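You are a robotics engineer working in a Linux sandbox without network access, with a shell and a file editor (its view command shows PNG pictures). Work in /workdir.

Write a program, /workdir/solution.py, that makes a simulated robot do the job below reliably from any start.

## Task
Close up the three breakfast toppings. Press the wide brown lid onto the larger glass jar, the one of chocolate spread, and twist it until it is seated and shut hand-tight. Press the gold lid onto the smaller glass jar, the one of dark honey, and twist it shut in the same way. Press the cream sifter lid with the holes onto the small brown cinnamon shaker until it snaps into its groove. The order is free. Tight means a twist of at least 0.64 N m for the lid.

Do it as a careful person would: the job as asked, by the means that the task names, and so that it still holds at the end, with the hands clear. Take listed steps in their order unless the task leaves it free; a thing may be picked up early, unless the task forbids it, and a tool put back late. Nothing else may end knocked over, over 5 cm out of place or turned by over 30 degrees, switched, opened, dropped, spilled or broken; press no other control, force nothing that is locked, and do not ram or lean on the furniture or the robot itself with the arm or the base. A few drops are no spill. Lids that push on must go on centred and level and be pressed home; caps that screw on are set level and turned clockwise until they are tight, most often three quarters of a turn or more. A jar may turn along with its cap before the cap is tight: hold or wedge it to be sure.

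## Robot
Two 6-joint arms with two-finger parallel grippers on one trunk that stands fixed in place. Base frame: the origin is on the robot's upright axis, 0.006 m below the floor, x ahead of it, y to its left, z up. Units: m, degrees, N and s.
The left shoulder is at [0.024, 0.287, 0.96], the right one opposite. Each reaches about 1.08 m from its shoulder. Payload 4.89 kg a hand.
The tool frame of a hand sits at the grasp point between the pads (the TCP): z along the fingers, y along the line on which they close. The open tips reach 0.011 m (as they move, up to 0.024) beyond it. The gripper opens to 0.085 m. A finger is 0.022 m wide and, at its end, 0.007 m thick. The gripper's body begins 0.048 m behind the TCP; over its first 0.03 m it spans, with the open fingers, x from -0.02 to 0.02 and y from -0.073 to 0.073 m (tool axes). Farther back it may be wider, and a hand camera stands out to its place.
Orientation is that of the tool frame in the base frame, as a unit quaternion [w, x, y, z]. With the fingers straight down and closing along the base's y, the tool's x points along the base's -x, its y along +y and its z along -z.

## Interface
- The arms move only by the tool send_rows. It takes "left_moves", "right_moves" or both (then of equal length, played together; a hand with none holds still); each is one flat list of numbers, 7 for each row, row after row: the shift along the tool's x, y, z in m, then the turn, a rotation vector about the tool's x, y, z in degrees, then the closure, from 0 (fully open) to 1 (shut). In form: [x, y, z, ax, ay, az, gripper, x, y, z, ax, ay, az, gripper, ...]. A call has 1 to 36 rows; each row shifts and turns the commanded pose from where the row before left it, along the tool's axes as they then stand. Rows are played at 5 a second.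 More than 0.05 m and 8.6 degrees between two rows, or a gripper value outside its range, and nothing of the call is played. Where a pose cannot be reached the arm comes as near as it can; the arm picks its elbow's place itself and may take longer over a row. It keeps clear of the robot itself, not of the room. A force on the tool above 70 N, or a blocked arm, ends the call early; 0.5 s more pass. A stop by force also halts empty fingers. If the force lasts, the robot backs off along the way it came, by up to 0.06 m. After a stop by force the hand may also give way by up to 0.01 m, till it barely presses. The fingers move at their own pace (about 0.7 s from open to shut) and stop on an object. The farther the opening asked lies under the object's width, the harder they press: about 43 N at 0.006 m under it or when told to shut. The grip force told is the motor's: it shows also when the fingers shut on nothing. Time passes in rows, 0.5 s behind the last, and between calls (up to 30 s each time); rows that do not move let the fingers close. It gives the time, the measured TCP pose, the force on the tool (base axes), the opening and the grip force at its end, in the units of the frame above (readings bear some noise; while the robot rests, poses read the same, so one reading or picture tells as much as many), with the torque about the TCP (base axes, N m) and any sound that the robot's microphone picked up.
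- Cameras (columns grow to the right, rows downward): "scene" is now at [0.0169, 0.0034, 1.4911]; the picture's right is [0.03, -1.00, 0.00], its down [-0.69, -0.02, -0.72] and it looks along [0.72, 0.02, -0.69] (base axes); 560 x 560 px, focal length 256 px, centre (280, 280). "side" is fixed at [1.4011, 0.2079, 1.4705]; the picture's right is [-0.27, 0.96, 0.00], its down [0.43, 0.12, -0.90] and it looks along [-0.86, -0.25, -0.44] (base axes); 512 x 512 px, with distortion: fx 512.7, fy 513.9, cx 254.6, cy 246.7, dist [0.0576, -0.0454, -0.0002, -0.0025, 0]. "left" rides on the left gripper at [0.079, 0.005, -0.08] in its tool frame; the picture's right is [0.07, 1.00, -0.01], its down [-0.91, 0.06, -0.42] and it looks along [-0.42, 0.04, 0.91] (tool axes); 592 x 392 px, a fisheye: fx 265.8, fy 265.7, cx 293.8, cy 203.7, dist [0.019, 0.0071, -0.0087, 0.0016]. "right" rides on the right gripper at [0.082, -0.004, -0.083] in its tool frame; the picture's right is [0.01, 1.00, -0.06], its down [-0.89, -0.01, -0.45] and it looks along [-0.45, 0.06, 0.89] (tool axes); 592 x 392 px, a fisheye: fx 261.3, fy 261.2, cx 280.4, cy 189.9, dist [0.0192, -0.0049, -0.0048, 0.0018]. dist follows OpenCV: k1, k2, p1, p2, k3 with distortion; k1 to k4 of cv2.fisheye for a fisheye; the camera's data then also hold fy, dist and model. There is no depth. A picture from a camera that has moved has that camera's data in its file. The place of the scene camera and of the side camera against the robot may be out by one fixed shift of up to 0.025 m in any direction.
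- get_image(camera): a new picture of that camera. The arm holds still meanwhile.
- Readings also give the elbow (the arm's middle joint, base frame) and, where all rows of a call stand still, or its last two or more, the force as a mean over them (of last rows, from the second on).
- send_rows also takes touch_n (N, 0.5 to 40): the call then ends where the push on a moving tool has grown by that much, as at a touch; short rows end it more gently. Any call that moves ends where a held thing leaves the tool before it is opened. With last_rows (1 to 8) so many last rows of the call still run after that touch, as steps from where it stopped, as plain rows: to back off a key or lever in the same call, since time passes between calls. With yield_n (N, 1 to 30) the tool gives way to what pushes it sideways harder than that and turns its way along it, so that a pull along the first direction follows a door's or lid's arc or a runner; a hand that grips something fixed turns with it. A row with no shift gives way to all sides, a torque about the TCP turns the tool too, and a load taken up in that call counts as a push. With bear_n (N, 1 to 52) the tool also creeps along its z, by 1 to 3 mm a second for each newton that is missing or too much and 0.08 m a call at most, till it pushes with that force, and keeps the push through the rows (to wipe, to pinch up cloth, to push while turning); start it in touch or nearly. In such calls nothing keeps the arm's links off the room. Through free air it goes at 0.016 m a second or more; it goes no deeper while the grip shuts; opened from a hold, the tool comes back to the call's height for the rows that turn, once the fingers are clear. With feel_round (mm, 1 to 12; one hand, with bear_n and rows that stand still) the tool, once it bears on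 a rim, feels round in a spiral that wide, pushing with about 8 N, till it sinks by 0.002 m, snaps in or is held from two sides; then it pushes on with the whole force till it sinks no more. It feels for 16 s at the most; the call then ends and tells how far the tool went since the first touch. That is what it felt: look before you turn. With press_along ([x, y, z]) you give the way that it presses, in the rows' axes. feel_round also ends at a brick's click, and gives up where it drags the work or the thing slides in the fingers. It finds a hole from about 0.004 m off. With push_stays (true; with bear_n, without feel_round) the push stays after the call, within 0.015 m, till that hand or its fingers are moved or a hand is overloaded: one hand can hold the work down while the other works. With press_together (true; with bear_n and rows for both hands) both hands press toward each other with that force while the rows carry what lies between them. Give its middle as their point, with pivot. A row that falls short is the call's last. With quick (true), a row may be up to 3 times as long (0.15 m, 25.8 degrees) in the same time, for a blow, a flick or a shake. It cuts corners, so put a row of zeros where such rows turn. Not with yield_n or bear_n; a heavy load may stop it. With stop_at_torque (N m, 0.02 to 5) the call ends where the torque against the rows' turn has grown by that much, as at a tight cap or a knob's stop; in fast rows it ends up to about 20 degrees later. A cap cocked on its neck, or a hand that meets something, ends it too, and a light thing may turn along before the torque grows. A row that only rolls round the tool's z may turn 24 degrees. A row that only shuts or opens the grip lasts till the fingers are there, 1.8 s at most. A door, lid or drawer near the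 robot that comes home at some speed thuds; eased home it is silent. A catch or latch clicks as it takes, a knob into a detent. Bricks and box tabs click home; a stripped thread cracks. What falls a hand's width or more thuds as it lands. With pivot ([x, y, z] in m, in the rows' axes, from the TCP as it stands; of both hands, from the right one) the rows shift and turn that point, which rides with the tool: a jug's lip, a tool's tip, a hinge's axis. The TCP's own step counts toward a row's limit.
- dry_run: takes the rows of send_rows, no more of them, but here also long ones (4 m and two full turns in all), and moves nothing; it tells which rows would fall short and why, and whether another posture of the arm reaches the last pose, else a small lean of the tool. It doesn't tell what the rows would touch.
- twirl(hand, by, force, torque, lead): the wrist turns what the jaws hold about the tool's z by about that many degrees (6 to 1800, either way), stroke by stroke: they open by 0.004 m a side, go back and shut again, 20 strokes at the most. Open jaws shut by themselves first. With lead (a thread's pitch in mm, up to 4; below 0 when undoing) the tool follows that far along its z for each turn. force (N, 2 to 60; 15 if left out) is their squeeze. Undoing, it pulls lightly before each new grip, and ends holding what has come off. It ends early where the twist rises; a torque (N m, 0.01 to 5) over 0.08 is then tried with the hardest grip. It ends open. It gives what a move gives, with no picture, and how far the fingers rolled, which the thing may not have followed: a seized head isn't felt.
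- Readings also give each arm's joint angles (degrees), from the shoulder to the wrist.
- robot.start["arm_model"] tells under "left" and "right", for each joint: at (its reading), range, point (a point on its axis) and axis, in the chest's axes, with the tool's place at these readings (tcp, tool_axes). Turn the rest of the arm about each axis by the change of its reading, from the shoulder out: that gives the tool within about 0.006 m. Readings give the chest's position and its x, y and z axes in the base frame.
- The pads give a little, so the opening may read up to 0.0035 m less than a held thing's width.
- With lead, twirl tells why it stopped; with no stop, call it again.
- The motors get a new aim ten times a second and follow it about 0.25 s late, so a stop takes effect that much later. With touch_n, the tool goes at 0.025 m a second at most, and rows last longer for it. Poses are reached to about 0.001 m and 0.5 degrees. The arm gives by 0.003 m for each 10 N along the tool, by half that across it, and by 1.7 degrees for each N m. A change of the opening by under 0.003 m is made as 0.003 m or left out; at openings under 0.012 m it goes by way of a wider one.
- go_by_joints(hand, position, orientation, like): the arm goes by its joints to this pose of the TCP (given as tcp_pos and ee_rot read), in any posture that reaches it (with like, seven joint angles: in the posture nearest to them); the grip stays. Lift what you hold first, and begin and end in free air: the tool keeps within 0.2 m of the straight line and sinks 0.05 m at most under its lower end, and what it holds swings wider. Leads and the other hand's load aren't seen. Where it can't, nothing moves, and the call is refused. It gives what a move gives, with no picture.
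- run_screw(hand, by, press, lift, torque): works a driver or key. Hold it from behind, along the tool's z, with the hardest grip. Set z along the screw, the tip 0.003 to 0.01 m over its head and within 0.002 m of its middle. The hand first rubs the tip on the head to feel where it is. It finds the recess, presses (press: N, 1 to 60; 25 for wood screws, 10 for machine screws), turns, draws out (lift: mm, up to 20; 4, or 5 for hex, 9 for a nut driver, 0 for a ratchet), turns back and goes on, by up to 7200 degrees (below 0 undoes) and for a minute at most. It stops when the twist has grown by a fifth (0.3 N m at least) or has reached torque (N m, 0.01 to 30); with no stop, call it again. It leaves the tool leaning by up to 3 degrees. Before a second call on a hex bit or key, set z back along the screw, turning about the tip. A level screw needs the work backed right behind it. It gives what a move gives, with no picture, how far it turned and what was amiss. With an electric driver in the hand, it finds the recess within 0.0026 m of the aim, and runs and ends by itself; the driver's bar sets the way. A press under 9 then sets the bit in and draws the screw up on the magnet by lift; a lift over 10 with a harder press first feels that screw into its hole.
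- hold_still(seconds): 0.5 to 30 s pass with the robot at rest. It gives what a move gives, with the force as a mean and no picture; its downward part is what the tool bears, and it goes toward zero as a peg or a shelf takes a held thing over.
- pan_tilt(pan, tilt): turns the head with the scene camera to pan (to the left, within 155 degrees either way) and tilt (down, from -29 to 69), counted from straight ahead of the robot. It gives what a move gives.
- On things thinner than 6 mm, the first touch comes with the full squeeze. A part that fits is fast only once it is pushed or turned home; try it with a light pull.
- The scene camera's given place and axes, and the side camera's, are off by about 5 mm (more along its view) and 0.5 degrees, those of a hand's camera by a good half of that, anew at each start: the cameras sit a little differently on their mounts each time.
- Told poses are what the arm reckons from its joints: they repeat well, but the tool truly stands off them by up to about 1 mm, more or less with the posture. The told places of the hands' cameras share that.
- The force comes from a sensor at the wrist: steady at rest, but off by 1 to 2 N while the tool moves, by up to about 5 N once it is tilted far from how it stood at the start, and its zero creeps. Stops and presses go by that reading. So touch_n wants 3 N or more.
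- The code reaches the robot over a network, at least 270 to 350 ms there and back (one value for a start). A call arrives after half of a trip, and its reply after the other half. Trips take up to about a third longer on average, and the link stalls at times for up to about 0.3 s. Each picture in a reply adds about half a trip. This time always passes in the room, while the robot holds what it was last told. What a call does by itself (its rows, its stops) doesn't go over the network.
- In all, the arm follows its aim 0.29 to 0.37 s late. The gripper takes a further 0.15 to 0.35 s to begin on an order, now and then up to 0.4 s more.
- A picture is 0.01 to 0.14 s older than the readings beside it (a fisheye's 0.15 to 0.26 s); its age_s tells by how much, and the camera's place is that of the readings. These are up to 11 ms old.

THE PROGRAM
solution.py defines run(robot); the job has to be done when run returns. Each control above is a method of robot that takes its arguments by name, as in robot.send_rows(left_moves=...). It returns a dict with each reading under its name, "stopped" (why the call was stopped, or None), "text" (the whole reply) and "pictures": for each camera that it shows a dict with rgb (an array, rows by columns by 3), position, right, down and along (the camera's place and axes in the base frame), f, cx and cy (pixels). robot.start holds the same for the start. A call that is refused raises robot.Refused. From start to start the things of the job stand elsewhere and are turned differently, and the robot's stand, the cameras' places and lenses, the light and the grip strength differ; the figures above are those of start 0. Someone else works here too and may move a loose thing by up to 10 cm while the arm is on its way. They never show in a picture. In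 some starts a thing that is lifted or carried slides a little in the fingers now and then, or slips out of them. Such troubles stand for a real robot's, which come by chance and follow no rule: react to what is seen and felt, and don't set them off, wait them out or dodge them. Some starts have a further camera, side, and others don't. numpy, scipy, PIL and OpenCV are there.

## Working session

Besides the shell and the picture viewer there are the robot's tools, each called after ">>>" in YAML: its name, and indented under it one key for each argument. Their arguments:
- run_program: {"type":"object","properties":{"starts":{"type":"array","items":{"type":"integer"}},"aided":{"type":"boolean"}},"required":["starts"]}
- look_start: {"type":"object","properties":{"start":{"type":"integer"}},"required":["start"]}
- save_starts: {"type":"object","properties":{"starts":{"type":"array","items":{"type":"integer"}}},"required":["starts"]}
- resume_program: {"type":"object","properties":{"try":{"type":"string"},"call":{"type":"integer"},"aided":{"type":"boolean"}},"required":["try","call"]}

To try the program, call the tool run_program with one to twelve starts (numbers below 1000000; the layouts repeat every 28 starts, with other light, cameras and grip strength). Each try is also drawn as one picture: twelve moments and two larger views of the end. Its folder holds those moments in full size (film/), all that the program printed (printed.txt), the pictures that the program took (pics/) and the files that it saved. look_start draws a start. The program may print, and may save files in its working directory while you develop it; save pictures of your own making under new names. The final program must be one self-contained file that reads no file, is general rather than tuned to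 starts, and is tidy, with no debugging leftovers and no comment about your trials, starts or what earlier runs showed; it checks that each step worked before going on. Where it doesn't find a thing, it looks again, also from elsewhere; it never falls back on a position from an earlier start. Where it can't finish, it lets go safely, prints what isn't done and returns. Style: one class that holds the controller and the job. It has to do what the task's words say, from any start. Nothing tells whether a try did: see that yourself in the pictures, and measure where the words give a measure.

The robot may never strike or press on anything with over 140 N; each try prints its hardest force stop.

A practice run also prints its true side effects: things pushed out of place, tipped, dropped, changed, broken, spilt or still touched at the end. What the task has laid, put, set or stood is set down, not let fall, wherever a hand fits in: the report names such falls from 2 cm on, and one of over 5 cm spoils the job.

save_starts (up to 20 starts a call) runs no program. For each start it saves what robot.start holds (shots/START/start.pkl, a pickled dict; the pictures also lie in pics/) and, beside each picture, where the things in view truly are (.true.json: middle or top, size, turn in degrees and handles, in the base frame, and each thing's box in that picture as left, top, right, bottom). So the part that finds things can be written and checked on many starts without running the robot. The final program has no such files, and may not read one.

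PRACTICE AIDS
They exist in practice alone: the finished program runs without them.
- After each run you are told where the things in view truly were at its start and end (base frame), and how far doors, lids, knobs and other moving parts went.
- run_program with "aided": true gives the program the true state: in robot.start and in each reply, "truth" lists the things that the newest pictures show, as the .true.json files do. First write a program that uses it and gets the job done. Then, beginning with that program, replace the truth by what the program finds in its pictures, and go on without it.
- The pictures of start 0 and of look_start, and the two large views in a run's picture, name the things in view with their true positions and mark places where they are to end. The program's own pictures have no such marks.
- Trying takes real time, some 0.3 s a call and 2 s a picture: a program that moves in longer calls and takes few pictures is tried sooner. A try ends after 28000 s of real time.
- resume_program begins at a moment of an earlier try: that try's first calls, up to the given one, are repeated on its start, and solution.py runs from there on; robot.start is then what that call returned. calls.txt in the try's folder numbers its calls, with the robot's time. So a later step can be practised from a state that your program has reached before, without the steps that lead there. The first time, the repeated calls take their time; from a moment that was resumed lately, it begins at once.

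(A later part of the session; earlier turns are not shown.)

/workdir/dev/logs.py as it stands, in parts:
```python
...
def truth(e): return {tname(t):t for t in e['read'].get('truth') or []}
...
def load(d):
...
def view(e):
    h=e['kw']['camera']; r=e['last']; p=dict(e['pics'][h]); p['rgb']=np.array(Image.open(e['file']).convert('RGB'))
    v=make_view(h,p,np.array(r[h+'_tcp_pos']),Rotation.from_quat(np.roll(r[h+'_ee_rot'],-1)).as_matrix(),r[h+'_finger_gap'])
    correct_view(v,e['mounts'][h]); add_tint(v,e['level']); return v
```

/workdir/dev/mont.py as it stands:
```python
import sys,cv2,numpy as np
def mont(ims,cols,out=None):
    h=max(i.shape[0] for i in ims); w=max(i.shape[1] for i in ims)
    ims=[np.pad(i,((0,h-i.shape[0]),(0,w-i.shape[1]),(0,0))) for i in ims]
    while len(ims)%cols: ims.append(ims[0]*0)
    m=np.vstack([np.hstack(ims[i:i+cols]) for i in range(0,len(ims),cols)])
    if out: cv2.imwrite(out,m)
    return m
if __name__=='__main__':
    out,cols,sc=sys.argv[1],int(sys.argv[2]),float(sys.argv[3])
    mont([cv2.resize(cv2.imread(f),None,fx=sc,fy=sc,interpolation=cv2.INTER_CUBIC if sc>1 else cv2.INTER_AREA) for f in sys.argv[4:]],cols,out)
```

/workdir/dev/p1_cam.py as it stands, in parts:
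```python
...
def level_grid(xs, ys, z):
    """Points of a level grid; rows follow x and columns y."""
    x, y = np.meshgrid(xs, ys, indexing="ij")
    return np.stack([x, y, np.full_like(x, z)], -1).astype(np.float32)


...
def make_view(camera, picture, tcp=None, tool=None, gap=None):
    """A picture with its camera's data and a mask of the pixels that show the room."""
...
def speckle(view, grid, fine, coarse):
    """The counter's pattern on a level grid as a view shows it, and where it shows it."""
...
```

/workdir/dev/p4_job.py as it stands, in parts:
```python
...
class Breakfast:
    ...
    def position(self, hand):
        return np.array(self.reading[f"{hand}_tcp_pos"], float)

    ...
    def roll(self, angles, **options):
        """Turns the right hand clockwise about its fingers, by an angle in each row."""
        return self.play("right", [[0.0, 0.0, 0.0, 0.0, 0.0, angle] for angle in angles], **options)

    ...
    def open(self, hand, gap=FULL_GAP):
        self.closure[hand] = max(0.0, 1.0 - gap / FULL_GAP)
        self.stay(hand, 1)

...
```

>>> run_program:
  starts: [2,3,5,8,9,10,11,12,14,15,16,17]
  aided: true

```text
start 2: the program ran to its end; ended at 110 s after 56 calls; force stops 0; side effects: none; picture: runs/016_start2/film.png
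truly, at the start (base frame, m): cinnamon shaker middle [0.475, 0.25, 0.933], turned 22.0 degrees; choc spread jar middle [0.742, -0.114, 0.965], turned -59.0 degrees; honey jar middle [0.851, -0.046, 0.958], turned -9.0 degrees; lid middle [0.633, -0.25, 0.92], turned 2.0 degrees; breakfast bowl middle [0.521, 0.058, 0.943], turned 33.0 degrees; spoon middle [0.583, -0.085, 0.918], turned -1.0 degrees
truly, at the end (base frame, m): cinnamon shaker middle [0.475, 0.25, 0.933], turned 22.0 degrees; choc spread jar middle [0.732, -0.117, 0.965], turned -63.0 degrees; honey jar middle [0.853, -0.042, 0.958], turned -11.0 degrees; glass measuring jug middle [0.48, 0.477, 0.957], turned -47.0 degrees; eggshell middle [0.613, 0.398, 0.923], turned -30.0 degrees; eggshell middle [0.654, 0.433, 0.932], turned 3.0 degrees; sifter lid middle [0.575, 0.321, 0.917], turned 1.0 degrees; canister lid middle [0.727, 0.535, 1.044], turned -18.0 degrees; half-cup measure middle [0.663, 0.303, 0.926], turned -114.0 degrees; oats canister middle [0.727, 0.535, 0.969], turned -18.0 degrees; kitchen scale middle [0.644, -0.713, 0.919], turned -86.0 degrees; kitchen scale tare button middle [0.562, -0.774, 0.929], slid to -0.0 (shut 0.0, open 0.002); lid middle [0.633, -0.25, 0.92], turned 2.0 degrees; blue-rimmed ramekin middle [0.803, 0.279, 0.941], turned 70.0 degrees; small plastic cup middle [0.758, 0.194, 0.928], turned -36.0 degrees; quarter-cup measure middle [0.692, 0.143, 0.921], turned 135.0 degrees
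truly, parts that move: kitchen scale tare button slides from 0 (shut) to 2 (open) mm: -0 at the start, -0 to -0 on the way, -0 at the end; pantry cupboard drawer slides from 0 (shut) to 445 (open) mm: 0 at the start, 0 to 0 on the way, 0 at the end; top utensil unit drawer slides from 0 (shut) to 445 (open) mm: 0 at the start, 0 to 0 on the way, 0 at the end
Setback: the hand cameras do not agree on the counter.
Setback: the hand cameras do not agree on the counter.
Not done: the cinnamon shaker is not shut.
Not done: the chocolate-spread jar is not shut.
Not done: the honey jar is not shut.

start 3: the program ran to its end; ended at 469 s after 215 calls; force stops 0; side effects: none; picture: runs/016_start3/film.png
truly, at the start (base frame, m): cinnamon shaker middle [0.469, 0.183, 0.933], turned -27.0 degrees; choc spread jar middle [0.445, -0.241, 0.964], turned -29.0 degrees; honey jar middle [0.673, -0.241, 0.957], turned -35.0 degrees; lid middle [0.559, -0.309, 0.919], turned 0.0 degrees; breakfast bowl middle [0.468, 0.005, 0.943], turned -58.0 degrees; spoon middle [0.553, -0.081, 0.918], turned 37.0 degrees; lid middle [0.73, -0.342, 0.916], turned -1.0 degrees; quarter-cup measure middle [0.603, 0.106, 0.921], turned -180.0 degrees; sifter lid middle [0.518, 0.268, 0.917], turned -9.0 degrees
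truly, at the end (base frame, m): cinnamon shaker middle [0.47, 0.182, 0.933], turned -27.0 degrees; choc spread jar middle [0.448, -0.239, 0.964], turned -30.0 degrees; honey jar middle [0.675, -0.241, 0.957], turned -32.0 degrees; glass measuring jug middle [0.533, 0.419, 0.957], turned -44.0 degrees; canister lid middle [0.771, 0.489, 1.044], turned -5.0 degrees; lid middle [0.448, -0.239, 1.013], turned 89.0 degrees; eggshell middle [0.67, 0.354, 0.931], turned -6.0 degrees; eggshell middle [0.621, 0.311, 0.923], turned 32.0 degrees; apple middle [0.758, -0.564, 0.94], turned -11.0 degrees; lid middle [0.675, -0.241, 1.002], turned 91.0 degrees; kitchen scale middle [0.486, -0.745, 0.918], turned -77.0 degrees; sifter lid middle [0.47, 0.182, 0.959], turned -8.0 degrees; oats canister middle [0.771, 0.489, 0.968], turned -5.0 degrees; half-cup measure middle [0.637, 0.211, 0.926], turned -162.0 degrees; blue-rimmed ramekin middle [0.792, 0.253, 0.941], turned -1.0 degrees; kitchen scale tare button middle [0.415, -0.819, 0.928], slid to -0.0 (shut 0.0, open 0.002)
truly, parts that move: kitchen scale tare button slides from 0 (shut) to 2 (open) mm: -0 at the start, -0 to -0 on the way, -0 at the end; pantry cupboard drawer slides from 0 (shut) to 445 (open) mm: 0 at the start, 0 to 0 on the way, 0 at the end; top utensil unit drawer slides from 0 (shut) to 445 (open) mm: 0 at the start, 0 to 0 on the way, 0 at the end
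|picked sifter lid 50 [-0.9  0.5 26.8] 0.73 |depth 0.0 |tap [0.08 0.  ] |tap [ 0.07 -0.07] |tap [ 0.18 -0.02] |tap [-0.06  0.05] |force 25.0 3.1 |force 40.0 4.4 |end depth 4.2 |heading -45.0 |picked brown lid 10 [ 0.1  0.2 20.1] 0.69 |depth 13.5 |pressed 13.5 |64:0.03 |128:0.02 |192:0.03 |256:0.15 |275:1.25 |heading -75.0 |picked gold lid -10 [ 0.1  0.1 23.1] 0.79 |depth 7.8 |pressed 7.6 |64:0.02 |128:0.03 |192:0.02 |256:0.14 |271:1.01

start 5: the program ran to its end; ended at 550 s after 253 calls; force stops 0; side effects: none; picture: runs/016_start5/film.png
truly, at the start (base frame, m): cinnamon shaker middle [0.522, 0.203, 0.937], turned 110.0 degrees; choc spread jar middle [0.735, -0.177, 0.969], turned -87.0 degrees; honey jar middle [0.879, -0.248, 0.962], turned -169.0 degrees; lid middle [0.561, -0.283, 0.924], turned -1.0 degrees; breakfast bowl middle [0.534, 0.027, 0.947], turned -32.0 degrees; lid middle [0.703, -0.322, 0.921], turned -6.0 degrees; spoon middle [0.58, -0.089, 0.922], turned 8.0 degrees; sifter lid middle [0.53, 0.319, 0.921], turned -10.0 degrees; quarter-cup measure middle [0.652, 0.085, 0.925], turned 130.0 degrees; eggshell middle [0.671, 0.321, 0.927], turned -52.0 degrees; small plastic cup middle [0.746, 0.123, 0.932], turned -7.0 degrees; half-cup measure middle [0.711, 0.221, 0.93], turned -150.0 degrees; glass measuring jug middle [0.593, 0.453, 0.961], turned 49.0 degrees
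truly, at the end (base frame, m): cinnamon shaker middle [0.523, 0.203, 0.937], turned 110.0 degrees; choc spread jar middle [0.735, -0.175, 0.969], turned -90.0 degrees; honey jar middle [0.878, -0.249, 0.962], turned -170.0 degrees; glass measuring jug middle [0.593, 0.453, 0.961], turned 49.0 degrees; kitchen scale tare button middle [0.419, -0.655, 0.933], slid to -0.0 (shut 0.0, open 0.002); kitchen scale middle [0.515, -0.691, 0.923], turned -143.0 degrees; sifter lid middle [0.523, 0.203, 0.963], turned -10.0 degrees; eggshell middle [0.671, 0.321, 0.927], turned -52.0 degrees; eggshell middle [0.716, 0.367, 0.934], turned -7.0 degrees; apple middle [0.767, -0.584, 0.947], turned -21.0 degrees; canister lid middle [0.819, 0.501, 1.048], turned -6.0 degrees; half-cup measure middle [0.711, 0.221, 0.93], turned -150.0 degrees; oats canister middle [0.819, 0.501, 0.973], turned -6.0 degrees; lid middle [0.735, -0.175, 1.017], turned 86.0 degrees; small plastic cup middle [0.746, 0.123, 0.932], turned -7.0 degrees; pot holder middle [0.766, -0.784, 0.917], its own corners [[0.85, -0.901, 0.917], [0.89, -0.717, 0.916], [0.688, -0.672, 0.917], [0.647, -0.856, 0.918]], 100% lying open
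truly, parts that move: kitchen scale tare button slides from 0 (shut) to 2 (open) mm: -0 at the start, -0 to -0 on the way, -0 at the end; pantry cupboard drawer slides from 0 (shut) to 445 (open) mm: 0 at the start, 0 to 0 on the way, 0 at the end; top utensil unit drawer slides from 0 (shut) to 445 (open) mm: 0 at the start, 0 to 0 on the way, 0 at the end
|picked sifter lid 60 [ 0.4  1.  27. ] 0.8 |depth 0.1 |tap [0.06 0.03] |force 25.0 3.4 |force 40.0 4.3 |end depth 4.2 |heading -15.0 |picked brown lid 170 [-0.2 -0.  20.7] 0.65 |depth 0.1 |tap [-0.04  0.18] |tap [0.07 0.12] |tap [-0.05  0.01] |pressed 13.7 |46:0.04 |92:0.03 |139:0.01 |185:0.02 |231:0.01 |276:1.03 |carry [ 0.88 -0.25] [ 0.63 -0.38] 30 |heading -45.0 |picked gold lid -10 [ 0.4  0.3 23. ] 0.79 |depth 0.6 |tap [-0.04  0.  ] |pressed 7.3 |58:0.01 |115:0.00 |173:0.01 |231:0.02 |273:1.20 |carry [ 0.63 -0.38] [ 0.88 -0.25] 26

start 8: the program ran to its end; ended at 807 s after 392 calls; force stops 0; side effects: choc spread tipped; choc spread was pushed out of place; picture: runs/016_start8/film.png
truly, at the start (base frame, m): cinnamon shaker middle [0.44, 0.248, 0.932], turned -76.0 degrees; choc spread jar middle [0.8, -0.035, 0.964], turned 104.0 degrees; honey jar middle [0.755, 0.085, 0.957], turned 102.0 degrees; half-cup measure middle [0.552, 0.311, 0.925], turned -130.0 degrees; sifter lid middle [0.413, 0.369, 0.916], turned 10.0 degrees; lid middle [0.519, -0.149, 0.919], turned 6.0 degrees; glass measuring jug middle [0.385, 0.478, 0.956], turned 9.0 degrees; spoon middle [0.528, -0.028, 0.917], turned 37.0 degrees; eggshell middle [0.54, 0.441, 0.922], turned -24.0 degrees; breakfast bowl middle [0.473, 0.112, 0.942], turned 25.0 degrees; small plastic cup middle [0.665, 0.262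, 0.927], turned 30.0 degrees; eggshell middle [0.575, 0.489, 0.929], turned 5.0 degrees; canister lid middle [0.611, 0.608, 1.043], turned 32.0 degrees; quarter-cup measure middle [0.64, 0.178, 0.92], turned 138.0 degrees; oats canister middle [0.611, 0.608, 0.968], turned 32.0 degrees
truly, at the end (base frame, m): cinnamon shaker middle [0.44, 0.248, 0.932], turned -76.0 degrees; choc spread jar middle [0.95, 0.038, 0.948], turned 141.0 degrees; honey jar middle [0.754, 0.083, 0.957], turned 99.0 degrees; canister lid middle [0.611, 0.608, 1.043], turned 32.0 degrees; half-cup measure middle [0.552, 0.311, 0.925], turned -130.0 degrees; eggshell middle [0.54, 0.441, 0.922], turned -24.0 degrees; kitchen scale middle [0.619, -0.657, 0.918], turned -83.0 degrees; eggshell middle [0.575, 0.489, 0.929], turned 5.0 degrees; glass measuring jug middle [0.385, 0.478, 0.956], turned 9.0 degrees; sifter lid middle [0.44, 0.248, 0.958], turned 10.0 degrees; kitchen scale tare button middle [0.541, -0.722, 0.928], slid to -0.0 (shut 0.0, open 0.002); oats canister middle [0.611, 0.608, 0.968], turned 32.0 degrees; small plastic cup middle [0.665, 0.262, 0.927], turned 30.0 degrees; blue-rimmed ramekin middle [0.773, 0.388, 0.94], turned 6.0 degrees; quarter-cup measure middle [0.64, 0.178, 0.92], turned 138.0 degrees; breakfast bowl middle [0.473, 0.112, 0.942], turned 25.0 degrees
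truly, parts that move: kitchen scale tare button slides from 0 (shut) to 2 (open) mm: -0 at the start, -0 to -0 on the way, -0 at the end; pantry cupboard drawer slides from 0 (shut) to 445 (open) mm: 0 at the start, 0 to 0 on the way, 0 at the end; top utensil unit drawer slides from 0 (shut) to 445 (open) mm: 0 at the start, 0 to 0 on the way, 0 at the end
|picked sifter lid 100 [ 0.2  1.2 27. ] 0.8 |depth 3.2 |force 25.0 4.3 |end depth 4.2 |carry [ 0.8  -0.04] [ 0.81 -0.11] 8 |heading -15.0 |picked brown lid 170 [-0.8  0.5 20.2] 0.66 |depth 13.6 |pressed 13.2 |50:0.02 |100:0.00 |150:-0.01 |200:0.00 |250:0.05 |268:1.19 |carry [0.75 0.08] [ 0.68 -0.1 ] 19 |heading -15.0 |picked gold lid -50 [-0.6  0.5 22.4] 0.78 |depth 7.4 |pressed 7.4 |53:0.02 |106:0.04 |159:0.02 |213:0.02 |266:0.51 |278:1.27 |carry [ 0.68 -0.1 ] [0.75 0.08] 19 Setback: the chocolate-spread jar is not to be seen.
Setback: the chocolate-spread jar is not to be seen.
Setback: the chocolate-spread jar is not to be seen.
Setback: the chocolate-spread jar is not to be seen.
Setback: the chocolate-spread jar is not to be seen.
Setback: the chocolate-spread jar is not to be seen.
Not done: the chocolate-spread jar is not back in its place.

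start 9: the program ran to its end; ended at 543 s after 243 calls; force stops 0; side effects: none; picture: runs/016_start9/film.png
truly, at the start (base frame, m): cinnamon shaker middle [0.49, 0.205, 0.924], turned 125.0 degrees; choc spread jar middle [0.825, -0.147, 0.956], turned 76.0 degrees; honey jar middle [0.933, -0.069, 0.949], turned 81.0 degrees; breakfast bowl middle [0.516, 0.043, 0.934], turned -38.0 degrees; spoon middle [0.617, -0.128, 0.909], turned 47.0 degrees; sifter lid middle [0.522, 0.335, 0.908], turned 4.0 degrees
truly, at the end (base frame, m): cinnamon shaker middle [0.489, 0.205, 0.924], turned 125.0 degrees; choc spread jar middle [0.824, -0.151, 0.956], turned 75.0 degrees; honey jar middle [0.932, -0.069, 0.949], turned 78.0 degrees; glass measuring jug middle [0.541, 0.45, 0.948], turned 19.0 degrees; eggshell middle [0.609, 0.357, 0.913], turned 26.0 degrees; eggshell middle [0.678, 0.405, 0.922], turned 0.0 degrees; canister lid middle [0.74, 0.571, 1.035], turned -21.0 degrees; sifter lid middle [0.489, 0.205, 0.95], turned 4.0 degrees; half-cup measure middle [0.678, 0.253, 0.917], turned -142.0 degrees; kitchen scale middle [0.622, -0.74, 0.91], turned -88.0 degrees; oats canister middle [0.74, 0.571, 0.96], turned -21.0 degrees; kitchen scale tare button middle [0.538, -0.798, 0.92], slid to -0.0 (shut 0.0, open 0.002); small plastic cup middle [0.768, 0.201, 0.919], turned 8.0 degrees; apple middle [0.872, -0.527, 0.931], turned -12.0 degrees; blue-rimmed ramekin middle [0.848, 0.251, 0.932], turned 13.0 degrees
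truly, parts that move: kitchen scale tare button slides from 0 (shut) to 2 (open) mm: -0 at the start, -0 to -0 on the way, -0 at the end; pantry cupboard drawer slides from 0 (shut) to 445 (open) mm: 0 at the start, 0 to 0 on the way, 0 at the end; top utensil unit drawer slides from 0 (shut) to 445 (open) mm: 0 at the start, 0 to 0 on the way, 0 at the end
|picked sifter lid 60 [-0.3  0.4 27.6] 0.77 |depth 3.3 |force 25.0 4.3 |end depth 4.4 |heading -15.0 |picked brown lid 170 [ 0.4 -0.  20.8] 0.64 |depth 13.5 |pressed 13.4 |47:-0.05 |94:0.00 |141:0.04 |188:0.01 |235:0.00 |272:1.28 |carry [ 0.93 -0.07] [ 0.7  -0.23] 36 |heading -25.0 |picked gold lid 0 [-0.4  0.3 22.5] 0.77 |depth 7.5 |pressed 7.5 |52:0.00 |104:0.00 |157:0.00 |209:0.01 |261:0.05 |271:1.23 |carry [ 0.7  -0.23] [ 0.93 -0.07] 35

start 10: the program ran to its end; ended at 634 s after 286 calls; force stops 0; side effects: half cup was pushed out of place; picture: runs/016_start10/film.png
truly, at the start (base frame, m): cinnamon shaker middle [0.458, 0.272, 0.932], turned -45.0 degrees; choc spread jar middle [0.79, -0.075, 0.964], turned -100.0 degrees; honey jar middle [0.889, 0.041, 0.957], turned 13.0 degrees; half-cup measure middle [0.594, 0.311, 0.925], turned -159.0 degrees; breakfast bowl middle [0.514, 0.129, 0.942], turned 24.0 degrees; sifter lid middle [0.545, 0.413, 0.916], turned 7.0 degrees; glass measuring jug middle [0.497, 0.536, 0.956], turned 22.0 degrees; eggshell middle [0.619, 0.463, 0.93], turned 3.0 degrees; eggshell middle [0.641, 0.432, 0.921], turned 1.0 degrees; quarter-cup measure middle [0.66, 0.155, 0.92], turned 144.0 degrees; small plastic cup middle [0.73, 0.244, 0.927], turned -41.0 degrees; spoon middle [0.526, -0.05, 0.917], turned 41.0 degrees; blue-rimmed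 ramekin middle [0.747, 0.398, 0.94], turned 38.0 degrees; canister lid middle [0.732, 0.573, 1.043], turned 56.0 degrees
truly, at the end (base frame, m): cinnamon shaker middle [0.455, 0.274, 0.932], turned -45.0 degrees; choc spread jar middle [0.79, -0.077, 0.964], turned -100.0 degrees; honey jar middle [0.889, 0.039, 0.957], turned 9.0 degrees; glass measuring jug middle [0.497, 0.536, 0.956], turned 22.0 degrees; sifter lid middle [0.455, 0.274, 0.958], turned 11.0 degrees; eggshell middle [0.619, 0.463, 0.93], turned 3.0 degrees; kitchen scale middle [0.601, -0.683, 0.918], turned -86.0 degrees; eggshell middle [0.641, 0.432, 0.921], turned 1.0 degrees; canister lid middle [0.732, 0.573, 1.043], turned 56.0 degrees; half-cup measure middle [0.502, 0.232, 0.925], turned -126.0 degrees; kitchen scale tare button middle [0.519, -0.743, 0.928], slid to -0.0 (shut 0.0, open 0.002); blue-rimmed ramekin middle [0.747, 0.398, 0.94], turned 38.0 degrees; oats canister middle [0.732, 0.573, 0.968], turned 56.0 degrees; small plastic cup middle [0.73, 0.244, 0.927], turned -41.0 degrees; breakfast bowl middle [0.514, 0.129, 0.942], turned 24.0 degrees; quarter-cup measure middle [0.66, 0.155, 0.92], turned 144.0 degrees
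truly, parts that move: kitchen scale tare button slides from 0 (shut) to 2 (open) mm: -0 at the start, -0 to -0 on the way, -0 at the end; pantry cupboard drawer slides from 0 (shut) to 445 (open) mm: 0 at the start, 0 to 0 on the way, 0 at the end; top utensil unit drawer slides from 0 (shut) to 445 (open) mm: 0 at the start, 0 to 0 on the way, 0 at the end; second utensil unit drawer slides from 0 (shut) to 445 (open) mm: 0 at the start, 0 to 0 on the way, 0 at the end
|picked sifter lid 70 [ 0.5  0.4 26.5] 0.81 Setback: the sifter lid slid in the fingers.
While letting go: the left hand fell short: stopped in row 6 (left hand): the held thing left the tool; the commanded pose is now the measured one.
|picked sifter lid 61 [-0.7  3.9 31.7] 0.61 Setback: the sifter lid slid in the fingers.
|picked sifter lid 120 [-0.2  0.1 27.4] 0.72 |depth 3.1 |force 25.0 4.7 |end depth 4.6 |heading -15.0 |picked brown lid 170 [ 1.1 -0.2 20.1] 0.48 |depth 14.0 |pressed 13.8 |53:0.00 |105:0.01 |158:0.02 |210:0.01 |263:0.02 |288:1.30 |carry [0.89 0.04] [ 0.67 -0.16] 34 |heading -35.0 |picked gold lid 50 [-0.2  0.2 22.9] 0.78 |depth 7.6 |pressed 7.6 |64:0.00 |127:0.00 |191:0.03 |255:0.05 |275:1.19 |carry [ 0.67 -0.16] [0.89 0.04] 34

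start 11: the program ran to its end; ended at 578 s after 268 calls; force stops 0; side effects: none; picture: runs/016_start11/film.png
truly, at the start (base frame, m): cinnamon shaker middle [0.427, 0.257, 0.925], turned -12.0 degrees; choc spread jar middle [0.853, 0.052, 0.957], turned -172.0 degrees; honey jar middle [0.801, -0.054, 0.95], turned -103.0 degrees; breakfast bowl middle [0.494, 0.11, 0.936], turned 25.0 degrees; small plastic cup middle [0.657, 0.255, 0.92], turned 7.0 degrees; sifter lid middle [0.482, 0.36, 0.91], turned 6.0 degrees; half-cup measure middle [0.62, 0.347, 0.918], turned -138.0 degrees; quarter-cup measure middle [0.676, 0.2, 0.914], turned -165.0 degrees; eggshell middle [0.548, 0.44, 0.915], turned 41.0 degrees; eggshell middle [0.595, 0.48, 0.924], turned 5.0 degrees; spoon middle [0.574, -0.064, 0.91], turned -23.0 degrees; glass measuring jug middle [0.452, 0.519, 0.949], turned -25.0 degrees; lid middle [0.66, -0.195, 0.912], turned 11.0 degrees; blue-rimmed ramekin middle [0.782, 0.41, 0.933], turned 37.0 degrees; canister lid middle [0.656, 0.588, 1.037], turned 47.0 degrees
truly, at the end (base frame, m): cinnamon shaker middle [0.427, 0.257, 0.925], turned -12.0 degrees; choc spread jar middle [0.853, 0.051, 0.957], turned -173.0 degrees; honey jar middle [0.799, -0.054, 0.95], turned -104.0 degrees; canister lid middle [0.656, 0.588, 1.037], turned 47.0 degrees; eggshell middle [0.548, 0.44, 0.915], turned 41.0 degrees; glass measuring jug middle [0.452, 0.519, 0.949], turned -25.0 degrees; eggshell middle [0.595, 0.48, 0.924], turned 5.0 degrees; half-cup measure middle [0.62, 0.347, 0.918], turned -138.0 degrees; kitchen scale middle [0.641, -0.666, 0.911], turned -83.0 degrees; sifter lid middle [0.427, 0.257, 0.952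], turned 6.0 degrees; kitchen scale tare button middle [0.562, -0.731, 0.921], slid to -0.0 (shut 0.0, open 0.002); oats canister middle [0.656, 0.588, 0.961], turned 47.0 degrees; small plastic cup middle [0.657, 0.255, 0.92], turned 7.0 degrees; blue-rimmed ramekin middle [0.782, 0.41, 0.933], turned 37.0 degrees; quarter-cup measure middle [0.676, 0.2, 0.914], turned -165.0 degrees; breakfast bowl middle [0.494, 0.11, 0.936], turned 25.0 degrees
truly, parts that move: kitchen scale tare button slides from 0 (shut) to 2 (open) mm: -0 at the start, -0 to -0 on the way, -0 at the end; pantry cupboard drawer slides from 0 (shut) to 445 (open) mm: 0 at the start, 0 to 0 on the way, 0 at the end; top utensil unit drawer slides from 0 (shut) to 445 (open) mm: 0 at the start, 0 to 0 on the way, 0 at the end
|picked sifter lid 60 [-0.1  0.4 26.5] 0.77 |depth 0.2 |tap [ 0.15 -0.04] |tap [-0.07 -0.07] |force 25.0 4.3 |end depth 4.2 |carry [0.85 0.05] [0.72 0.01] 15 |heading -65.0 |picked brown lid -80 [ 0.1  1.4 20. ] 0.54 |depth 0.5 |tap [-0.1  -0.04] |pressed 13.7 |64:0.02 |128:0.04 |191:0.01 |255:0.19 |274:1.30 |carry [ 0.8  -0.05] [ 0.77 -0.27] 27 |heading -45.0 |picked gold lid -70 [ 0.2  0.6 22.6] 0.73 |depth 7.6 |pressed 7.6 |64:-0.01 |128:0.00 |192:0.03 |255:0.11 |272:1.27 |carry [ 0.77 -0.28] [ 0.8  -0.06] 23 |carry [0.72 0.01] [0.85 0.05] 14

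start 12: the program ran to its end; ended at 708 s after 314 calls; force stops 0; side effects: none; picture: runs/016_start12/film.png
truly, at the start (base frame, m): cinnamon shaker middle [0.477, 0.273, 0.937], turned 34.0 degrees; choc spread jar middle [0.858, -0.112, 0.969], turned 145.0 degrees; honey jar middle [0.867, 0.12, 0.962], turned -83.0 degrees; half-cup measure middle [0.641, 0.3, 0.93], turned -144.0 degrees; lid middle [0.568, -0.191, 0.924], turned 5.0 degrees; breakfast bowl middle [0.539, 0.123, 0.947], turned 36.0 degrees; sifter lid middle [0.482, 0.383, 0.921], turned -2.0 degrees; eggshell middle [0.61, 0.425, 0.927], turned 0.0 degrees; quarter-cup measure middle [0.662, 0.17, 0.925], turned 139.0 degrees; small plastic cup middle [0.734, 0.22, 0.932], turned 36.0 degrees; eggshell middle [0.657, 0.46, 0.936], turned 1.0 degrees; lid middle [0.703, -0.222, 0.921], turned 3.0 degrees; glass measuring jug middle [0.475, 0.516, 0.961], turned 21.0 degrees; blue-rimmed ramekin middle [0.806, 0.319, 0.945], turned -14.0 degrees; spoon middle [0.612, -0.039, 0.922], turned 43.0 degrees; canister lid middle [0.761, 0.59, 1.048], turned 6.0 degrees
truly, at the end (base frame, m): cinnamon shaker middle [0.478, 0.273, 0.937], turned 34.0 degrees; choc spread jar middle [0.852, -0.109, 0.969], turned 146.0 degrees; honey jar middle [0.865, 0.118, 0.962], turned -79.0 degrees; sifter lid middle [0.478, 0.273, 0.963], turned -2.0 degrees; glass measuring jug middle [0.475, 0.516, 0.961], turned 21.0 degrees; eggshell middle [0.61, 0.425, 0.927], turned 0.0 degrees; eggshell middle [0.657, 0.46, 0.936], turned 1.0 degrees; kitchen scale middle [0.625, -0.686, 0.923], turned -87.0 degrees; half-cup measure middle [0.641, 0.3, 0.93], turned -144.0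 degrees; kitchen scale tare button middle [0.542, -0.745, 0.933], slid to -0.0 (shut 0.0, open 0.002); canister lid middle [0.761, 0.59, 1.048], turned 6.0 degrees; oats canister middle [0.761, 0.59, 0.973], turned 6.0 degrees; small plastic cup middle [0.734, 0.22, 0.932], turned 36.0 degrees; blue-rimmed ramekin middle [0.806, 0.319, 0.945], turned -14.0 degrees; breakfast bowl middle [0.539, 0.123, 0.947], turned 36.0 degrees; quarter-cup measure middle [0.662, 0.17, 0.925], turned 139.0 degrees
truly, parts that move: kitchen scale tare button slides from 0 (shut) to 2 (open) mm: -0 at the start, -0 to -0 on the way, -0 at the end; pantry cupboard drawer slides from 0 (shut) to 445 (open) mm: 0 at the start, 0 to 0 on the way, 0 at the end; top utensil unit drawer slides from 0 (shut) to 445 (open) mm: 0 at the start, 0 to 0 on the way, 0 at the end
|picked sifter lid 80 [-0.2  0.4 27.8] 0.74 |depth 3.2 |force 25.0 4.6 |end depth 4.6 |carry [ 0.86 -0.11] [ 0.82 -0.14] 5 |heading -65.0 |picked brown lid 170 [-0.2  0.3 20.2] 0.64 |depth 13.2 |pressed 13.2 |64:-0.03 |128:0.03 |192:-0.01 |256:0.11 |274:1.14 |carry [0.87 0.12] [ 0.72 -0.11] 24 |heading -25.0 |picked gold lid -50 [ 0.  0. 23.] 0.73 Setback: the gold lid slid in the fingers.
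|heading -25.0 |picked gold lid -50 [-0.2  0.2 23.7] 0.72 Setback: the gold lid slid in the fingers.
|heading -25.0 |picked gold lid -50 [ 0.3  0.6 22.9] 0.76 |depth -0.0 |tap [0.06 0.03] |pressed 7.4 |61:0.02 |123:0.00 |184:0.01 |245:0.03 |273:1.19 |carry [ 0.72 -0.11] [0.87 0.12] 24 |carry [ 0.82 -0.14] [ 0.85 -0.11] 4

start 14: the program ran to its end; ended at 557 s after 245 calls; force stops 0; side effects: none; picture: runs/016_start14/film.png
truly, at the start (base frame, m): cinnamon shaker middle [0.52, 0.17, 0.931], turned 110.0 degrees; choc spread jar middle [0.756, -0.182, 0.963], turned 151.0 degrees; honey jar middle [0.853, 0.013, 0.956], turned -159.0 degrees; lid middle [0.556, -0.306, 0.918], turned 3.0 degrees; spoon middle [0.568, -0.152, 0.916], turned -10.0 degrees; breakfast bowl middle [0.535, 0.026, 0.942], turned 28.0 degrees; lid middle [0.771, -0.325, 0.915], turned -2.0 degrees; sifter lid middle [0.554, 0.257, 0.916], turned -2.0 degrees
truly, at the end (base frame, m): cinnamon shaker middle [0.519, 0.169, 0.931], turned 110.0 degrees; choc spread jar middle [0.755, -0.183, 0.963], turned 149.0 degrees; honey jar middle [0.85, 0.013, 0.956], turned -158.0 degrees; glass measuring jug middle [0.579, 0.425, 0.955], turned -16.0 degrees; canister lid middle [0.791, 0.469, 1.043], turned -20.0 degrees; eggshell middle [0.684, 0.375, 0.93], turned -3.0 degrees; eggshell middle [0.707, 0.34, 0.922], turned -25.0 degrees; sifter lid middle [0.519, 0.169, 0.958], turned -2.0 degrees; half-cup measure middle [0.669, 0.228, 0.924], turned -141.0 degrees; kitchen scale middle [0.56, -0.765, 0.917], turned -92.0 degrees; oats canister middle [0.791, 0.469, 0.967], turned -20.0 degrees; kitchen scale tare button middle [0.473, -0.818, 0.927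], slid to -0.0 (shut 0.0, open 0.002); apple middle [0.865, -0.588, 0.943], turned 18.0 degrees; lid middle [0.755, -0.183, 1.012], turned 92.0 degrees; small plastic cup middle [0.737, 0.153, 0.926], turned -25.0 degrees; spoon middle [0.568, -0.152, 0.916], turned -10.0 degrees
truly, parts that move: kitchen scale tare button slides from 0 (shut) to 2 (open) mm: -0 at the start, -0 to -0 on the way, -0 at the end; pantry cupboard drawer slides from 0 (shut) to 445 (open) mm: 0 at the start, 0 to 0 on the way, 0 at the end; top utensil unit drawer slides from 0 (shut) to 445 (open) mm: 0 at the start, 0 to 0 on the way, 0 at the end
|picked sifter lid 40 [-0.   0.5 26.6] 0.61 |depth 2.7 |force 25.0 4.0 |end depth 3.9 |heading -75.0 |picked brown lid -70 [ 0.2  1.  20.2] 0.67 |depth 0.1 |tap [0.06 0.12] |tap [-0.08  0.05] |pressed 13.7 |64:-0.01 |128:-0.01 |192:0.02 |256:0.01 |274:1.26 |carry [0.85 0.01] [ 0.67 -0.36] 59 |heading -45.0 |picked gold lid -30 [ 0.6  0.8 22.2] 0.78 |depth 7.5 |pressed 7.6 |60:0.05 |120:0.06 |181:0.05 |241:0.06 |271:1.20 |carry [ 0.67 -0.36] [0.85 0.01] 50

start 15: the program ran to its end; ended at 586 s after 257 calls; force stops 0; side effects: none; picture: runs/016_start15/film.png
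truly, at the start (base frame, m): cinnamon shaker middle [0.496, 0.199, 0.937], turned 27.0 degrees; choc spread jar middle [0.8, -0.137, 0.969], turned -113.0 degrees; honey jar middle [0.912, 0.013, 0.962], turned 38.0 degrees; lid middle [0.52, -0.29, 0.924], turned -6.0 degrees; spoon middle [0.541, -0.139, 0.922], turned 36.0 degrees; lid middle [0.723, -0.261, 0.921], turned -2.0 degrees; breakfast bowl middle [0.511, 0.068, 0.947], turned 7.0 degrees; sifter lid middle [0.544, 0.296, 0.921], turned 0.0 degrees
truly, at the end (base frame, m): cinnamon shaker middle [0.495, 0.198, 0.937], turned 27.0 degrees; choc spread jar middle [0.8, -0.139, 0.969], turned -120.0 degrees; honey jar middle [0.911, 0.013, 0.962], turned 31.0 degrees; glass measuring jug middle [0.555, 0.441, 0.961], turned 39.0 degrees; canister lid middle [0.762, 0.549, 1.048], turned -7.0 degrees; eggshell middle [0.691, 0.37, 0.935], turned -4.0 degrees; sifter lid middle [0.495, 0.198, 0.963], turned 0.0 degrees; eggshell middle [0.697, 0.327, 0.926], turned -27.0 degrees; half-cup measure middle [0.649, 0.223, 0.93], turned -155.0 degrees; kitchen scale middle [0.536, -0.766, 0.923], turned -93.0 degrees; oats canister middle [0.762, 0.549, 0.973], turned -7.0 degrees; kitchen scale tare button middle [0.447, -0.816, 0.933], slid to -0.0 (shut 0.0, open 0.002); apple middle [0.845, -0.597, 0.946], turned 17.0 degrees; small plastic cup middle [0.742, 0.158, 0.932], turned 23.0 degrees; breakfast bowl middle [0.511, 0.068, 0.947], turned 7.0 degrees; spoon middle [0.541, -0.139, 0.922], turned 36.0 degrees
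truly, parts that move: kitchen scale tare button slides from 0 (shut) to 2 (open) mm: -0 at the start, -0 to -0 on the way, -0 at the end; pantry cupboard drawer slides from 0 (shut) to 445 (open) mm: 0 at the start, 0 to 0 on the way, 0 at the end; top utensil unit drawer slides from 0 (shut) to 445 (open) mm: 0 at the start, 0 to 0 on the way, 0 at the end
|picked sifter lid 70 [-0.1  0.2 26.4] 0.67 |depth 3.1 |force 25.0 4.3 |end depth 3.6 |heading -15.0 |picked brown lid 160 [-0.3 -0.2 20.5] 0.65 |depth 13.6 |pressed 13.6 |48:0.00 |96:0.01 |144:0.02 |192:0.03 |241:0.02 |277:1.15 |carry [0.91 0.01] [ 0.67 -0.19] 31 |heading -15.0 |picked gold lid 100 [ 0.   0.2 22.6] 0.75 |depth 7.4 |pressed 7.4 |46:0.04 |91:0.04 |137:0.04 |183:0.02 |229:0.04 |275:0.63 |281:1.20 |carry [ 0.67 -0.19] [0.91 0.01] 32

start 16: the program ran to its end; ended at 605 s after 267 calls; force stops 0; side effects: none; picture: runs/016_start16/film.png
truly, at the start (base frame, m): cinnamon shaker middle [0.487, 0.18, 0.943], turned 102.0 degrees; choc spread jar middle [0.687, -0.23, 0.974], turned 177.0 degrees; honey jar middle [0.812, -0.128, 0.967], turned 71.0 degrees; breakfast bowl middle [0.473, 0.027, 0.953], turned 9.0 degrees; sifter lid middle [0.542, 0.286, 0.927], turned -2.0 degrees; half-cup measure middle [0.602, 0.185, 0.936], turned -138.0 degrees; glass measuring jug middle [0.491, 0.383, 0.967], turned 58.0 degrees; lid middle [0.501, -0.262, 0.929], turned 0.0 degrees; quarter-cup measure middle [0.66, 0.043, 0.931], turned 101.0 degrees; small plastic cup middle [0.704, 0.093, 0.938], turned 12.0 degrees; eggshell middle [0.679, 0.282, 0.932], turned 17.0 degrees; eggshell middle [0.669, 0.335, 0.941], turned -7.0 degrees; spoon middle [0.484, -0.145, 0.928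], turned 33.0 degrees; blue-rimmed ramekin middle [0.775, 0.152, 0.951], turned 24.0 degrees; canister lid middle [0.711, 0.462, 1.054], turned -49.0 degrees
truly, at the end (base frame, m): cinnamon shaker middle [0.487, 0.181, 0.943], turned 102.0 degrees; choc spread jar middle [0.688, -0.232, 0.974], turned 170.0 degrees; honey jar middle [0.813, -0.127, 0.967], turned 70.0 degrees; canister lid middle [0.711, 0.462, 1.054], turned -49.0 degrees; glass measuring jug middle [0.491, 0.383, 0.967], turned 58.0 degrees; oats canister middle [0.711, 0.462, 0.978], turned -49.0 degrees; eggshell middle [0.669, 0.335, 0.941], turned -7.0 degrees; sifter lid middle [0.487, 0.181, 0.969], turned -2.0 degrees; eggshell middle [0.679, 0.282, 0.932], turned 17.0 degrees; lid middle [0.688, -0.232, 1.023], turned 75.0 degrees; half-cup measure middle [0.602, 0.185, 0.936], turned -138.0 degrees; kitchen scale middle [0.474, -0.795, 0.928], turned -95.0 degrees; apple middle [0.813, -0.62, 0.952], turned 20.0 degrees; kitchen scale tare button middle [0.384, -0.842, 0.938], slid to -0.0 (shut 0.0, open 0.002); spoon middle [0.484, -0.145, 0.928], turned 33.0 degrees; blue-rimmed ramekin middle [0.775, 0.152, 0.951], turned 24.0 degrees
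truly, parts that move: top utensil unit drawer slides from 0 (shut) to 445 (open) mm: 0 at the start, 0 to 0 on the way, 0 at the end; kitchen scale tare button slides from 0 (shut) to 2 (open) mm: -0 at the start, -0 to -0 on the way, -0 at the end; pantry cupboard drawer slides from 0 (shut) to 445 (open) mm: 0 at the start, 0 to 0 on the way, 0 at the end
|picked sifter lid 100 [ 1.3  0.6 26.6] 0.58 |depth -0.0 |tap [-0.02 -0.01] |force 25.0 4.2 |end depth 4.1 |heading -25.0 |picked brown lid 170 [-0.6 -0.2 19.9] 0.6 |depth 13.8 |pressed 13.8 |52:0.00 |104:0.02 |156:0.02 |208:0.03 |259:0.08 |279:1.05 |carry [ 0.81 -0.13] [ 0.82 -0.17] 5 |heading -65.0 |picked gold lid -70 [ 0.7  0.4 23.1] 0.78 Setback: the gold lid slid in the fingers.
|heading -65.0 |picked gold lid -70 [ 0.3  0.1 23. ] 0.77 |depth 7.7 |pressed 7.6 |64:0.04 |128:0.04 |192:0.04 |255:0.04 |273:1.26 |carry [ 0.82 -0.17] [ 0.81 -0.13] 5

start 17: the program ran to its end; ended at 639 s after 291 calls; force stops 0; side effects: none; picture: runs/016_start17/film.png
truly, at the start (base frame, m): cinnamon shaker middle [0.405, 0.212, 0.937], turned 99.0 degrees; choc spread jar middle [0.76, 0.028, 0.969], turned 53.0 degrees; honey jar middle [0.883, -0.079, 0.962], turned 41.0 degrees; spoon middle [0.524, -0.094, 0.922], turned 53.0 degrees; lid middle [0.629, -0.237, 0.924], turned 2.0 degrees; breakfast bowl middle [0.489, 0.097, 0.947], turned 27.0 degrees; sifter lid middle [0.427, 0.358, 0.921], turned 7.0 degrees; quarter-cup measure middle [0.653, 0.141, 0.925], turned 129.0 degrees; lid middle [0.771, -0.279, 0.921], turned 9.0 degrees
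truly, at the end (base frame, m): cinnamon shaker middle [0.405, 0.211, 0.937], turned 99.0 degrees; choc spread jar middle [0.758, 0.027, 0.969], turned 57.0 degrees; honey jar middle [0.883, -0.084, 0.962], turned 29.0 degrees; canister lid middle [0.631, 0.601, 1.048], turned 53.0 degrees; eggshell middle [0.585, 0.447, 0.936], turned 5.0 degrees; eggshell middle [0.587, 0.392, 0.926], turned -12.0 degrees; glass measuring jug middle [0.407, 0.462, 0.961], turned 0.0 degrees; half-cup measure middle [0.594, 0.272, 0.93], turned -123.0 degrees; kitchen scale middle [0.617, -0.698, 0.923], turned -84.0 degrees; oats canister middle [0.631, 0.601, 0.973], turned 53.0 degrees; sifter lid middle [0.405, 0.211, 0.963], turned 7.0 degrees; kitchen scale tare button middle [0.537, -0.762, 0.933], slid to -0.0 (shut 0.0, open 0.002); small plastic cup middle [0.67, 0.224, 0.932], turned 3.0 degrees; blue-rimmed ramekin middle [0.754, 0.31, 0.945], turned 15.0 degrees; quarter-cup measure middle [0.653, 0.141, 0.925], turned 129.0 degrees; breakfast bowl middle [0.489, 0.097, 0.947], turned 27.0 degrees
truly, parts that move: kitchen scale tare button slides from 0 (shut) to 2 (open) mm: -0 at the start, -0 to -0 on the way, -0 at the end; pantry cupboard drawer slides from 0 (shut) to 445 (open) mm: 0 at the start, 0 to 0 on the way, 0 at the end; top utensil unit drawer slides from 0 (shut) to 445 (open) mm: 0 at the start, 0 to 0 on the way, 0 at the end
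|picked sifter lid 80 [-0.1  0.8 26.7] 0.78 |depth 0.2 |tap [ 0.02 -0.05] |force 25.0 4.1 |end depth 4.0 |carry [0.76 0.03] [ 0.76 -0.11] 15 |heading -15.0 |picked brown lid 170 [ 0.4  0.3 20.5] 0.61 |depth 13.7 |pressed 13.7 |51:0.04 |101:0.04 |152:0.02 |202:0.04 |252:0.12 |269:1.27 |carry [ 0.88 -0.08] [ 0.64 -0.2 ] 43 |heading -35.0 |picked gold lid -60 [ 0.2  0.5 23.4] 0.77 Setback: the honey jar is no longer where it was.
|heading -35.0 |picked gold lid -70 [ 0.9  0.4 23.1] 0.74 |depth 7.3 |pressed 7.6 |64:0.00 |127:0.00 |192:0.02 |256:0.06 |273:1.22 |carry [ 0.65 -0.2 ] [ 0.88 -0.08] 33 |carry [ 0.76 -0.11] [0.76 0.03] 15
```

```bash
cd /workdir/dev; cat > t23.py <<'E'
from logs import *
def scores(views):
    lowest = min(view.position[2] for view in views)
    levels = np.arange(lowest - 0.65, lowest - 0.15, 0.004)
    S=[]
    for level in levels:
        grid = level_grid(np.arange(0.35, 0.9, 0.004), np.arange(-0.5, 0.5, 0.004), level)
        patterns = [speckle(view, grid, 1.2, 5.0) for view in views]
        signs = [np.tanh(pattern / 0.05) * ndimage.binary_erosion(shown, iterations=4) for pattern, shown in patterns]
        S.append([(a * b).sum() for a, b in itertools.combinations(signs, 2)])
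    return levels,np.array(S)
def start_views(d):
    L=load(d); e=L[0]; V=[]
    for h in ('left','right','scene'):
        p=dict(e['pics'][h]); p['rgb']=np.array(Image.open(f'{d}/pics/000_{h}.png').convert('RGB')); r=e['read']
        V.append(make_view(h,p,np.array(r[h+'_tcp_pos']),Rotation.from_quat(np.roll(r[h+'_ee_rot'],-1)).as_matrix(),r[h+'_finger_gap']) if h!='scene' else make_view(h,p))
    return V,L
if __name__=='__main__':
  for d in sorted(glob.glob('../runs/016_*')):
    V,L=start_views(d); lv,S=scores(V); s=S.sum(1); k=s.argmax()
    z0=truth(L[0])['shaker']['centre'][2]-0.023
    print(d[8:],round(z0,3),lv[k].round(3),S[k].round(),s[np.abs(lv-lv[k])>0.03].max().round(),V[0].tcp,V[1].tcp)
E
python t23.py; python - <<'E'
import cv2,numpy as np
d='/workdir/runs/016_start2/pics/'
a=[cv2.imread(d+f'000_{h}.png') for h in ('left','right','scene')]
cv2.imwrite('/tmp/a.png',np.hstack([cv2.resize(x,(int(x.shape[1]*400/x.shape[0]),400)) for x in a]))
E
```

```text
016_start10 0.909 0.906 [3117. 5539. 5881.] 5456.0 [0.4836 0.2829 1.2288] [ 0.3624 -0.1389  1.2607]
016_start11 0.902 0.958 [ 417.  355. 2405.] 2621.0 [0.5139 0.223  1.1839] [ 0.4409 -0.1752  1.2404]
016_start12 0.914 0.927 [2746. 5284. 2259.] 3156.0 [0.5657 0.2783 1.196 ] [ 0.5171 -0.2165  1.2104]
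016_start14 0.908 0.914 [5232. 3647. 2265.] 7303.0 [0.3693 0.1187 1.2882] [ 0.5164 -0.2177  1.2057]
016_start15 0.914 0.906 [ 630. 9560. 1585.] 5370.0 [0.366  0.1276 1.2794] [ 0.5059 -0.241   1.2059]
016_start16 0.92 0.921 [5696. 1650.  652.] 6820.0 [0.4467 0.1596 1.209 ] [ 0.3935 -0.2654  1.2939]
016_start17 0.914 0.915 [4695. 1399. 3557.] 4430.0 [0.362  0.1394 1.2858] [ 0.4547 -0.1353  1.2023]
016_start2 0.91 0.848 [2328. 5896. 1029.] 7199.0 [0.3683 0.1232 1.2793] [ 0.4262 -0.2082  1.2409]
016_start3 0.91 0.922 [3996. 6187. 6721.] 6545.0 [0.383  0.0592 1.2822] [ 0.48   -0.2896  1.2574]
016_start5 0.914 0.918 [3810. 1357. 1983.] 4724.0 [0.4533 0.1383 1.2381] [ 0.518  -0.2925  1.215 ]
016_start8 0.909 0.913 [2934. 7066. 7261.] 5928.0 [0.4676 0.3093 1.2577] [ 0.381  -0.0734  1.2421]
016_start9 0.901 0.904 [5321. 4368. 3272.] 8755.0 [0.3643 0.1349 1.2783] [ 0.412  -0.2348  1.2733]
```

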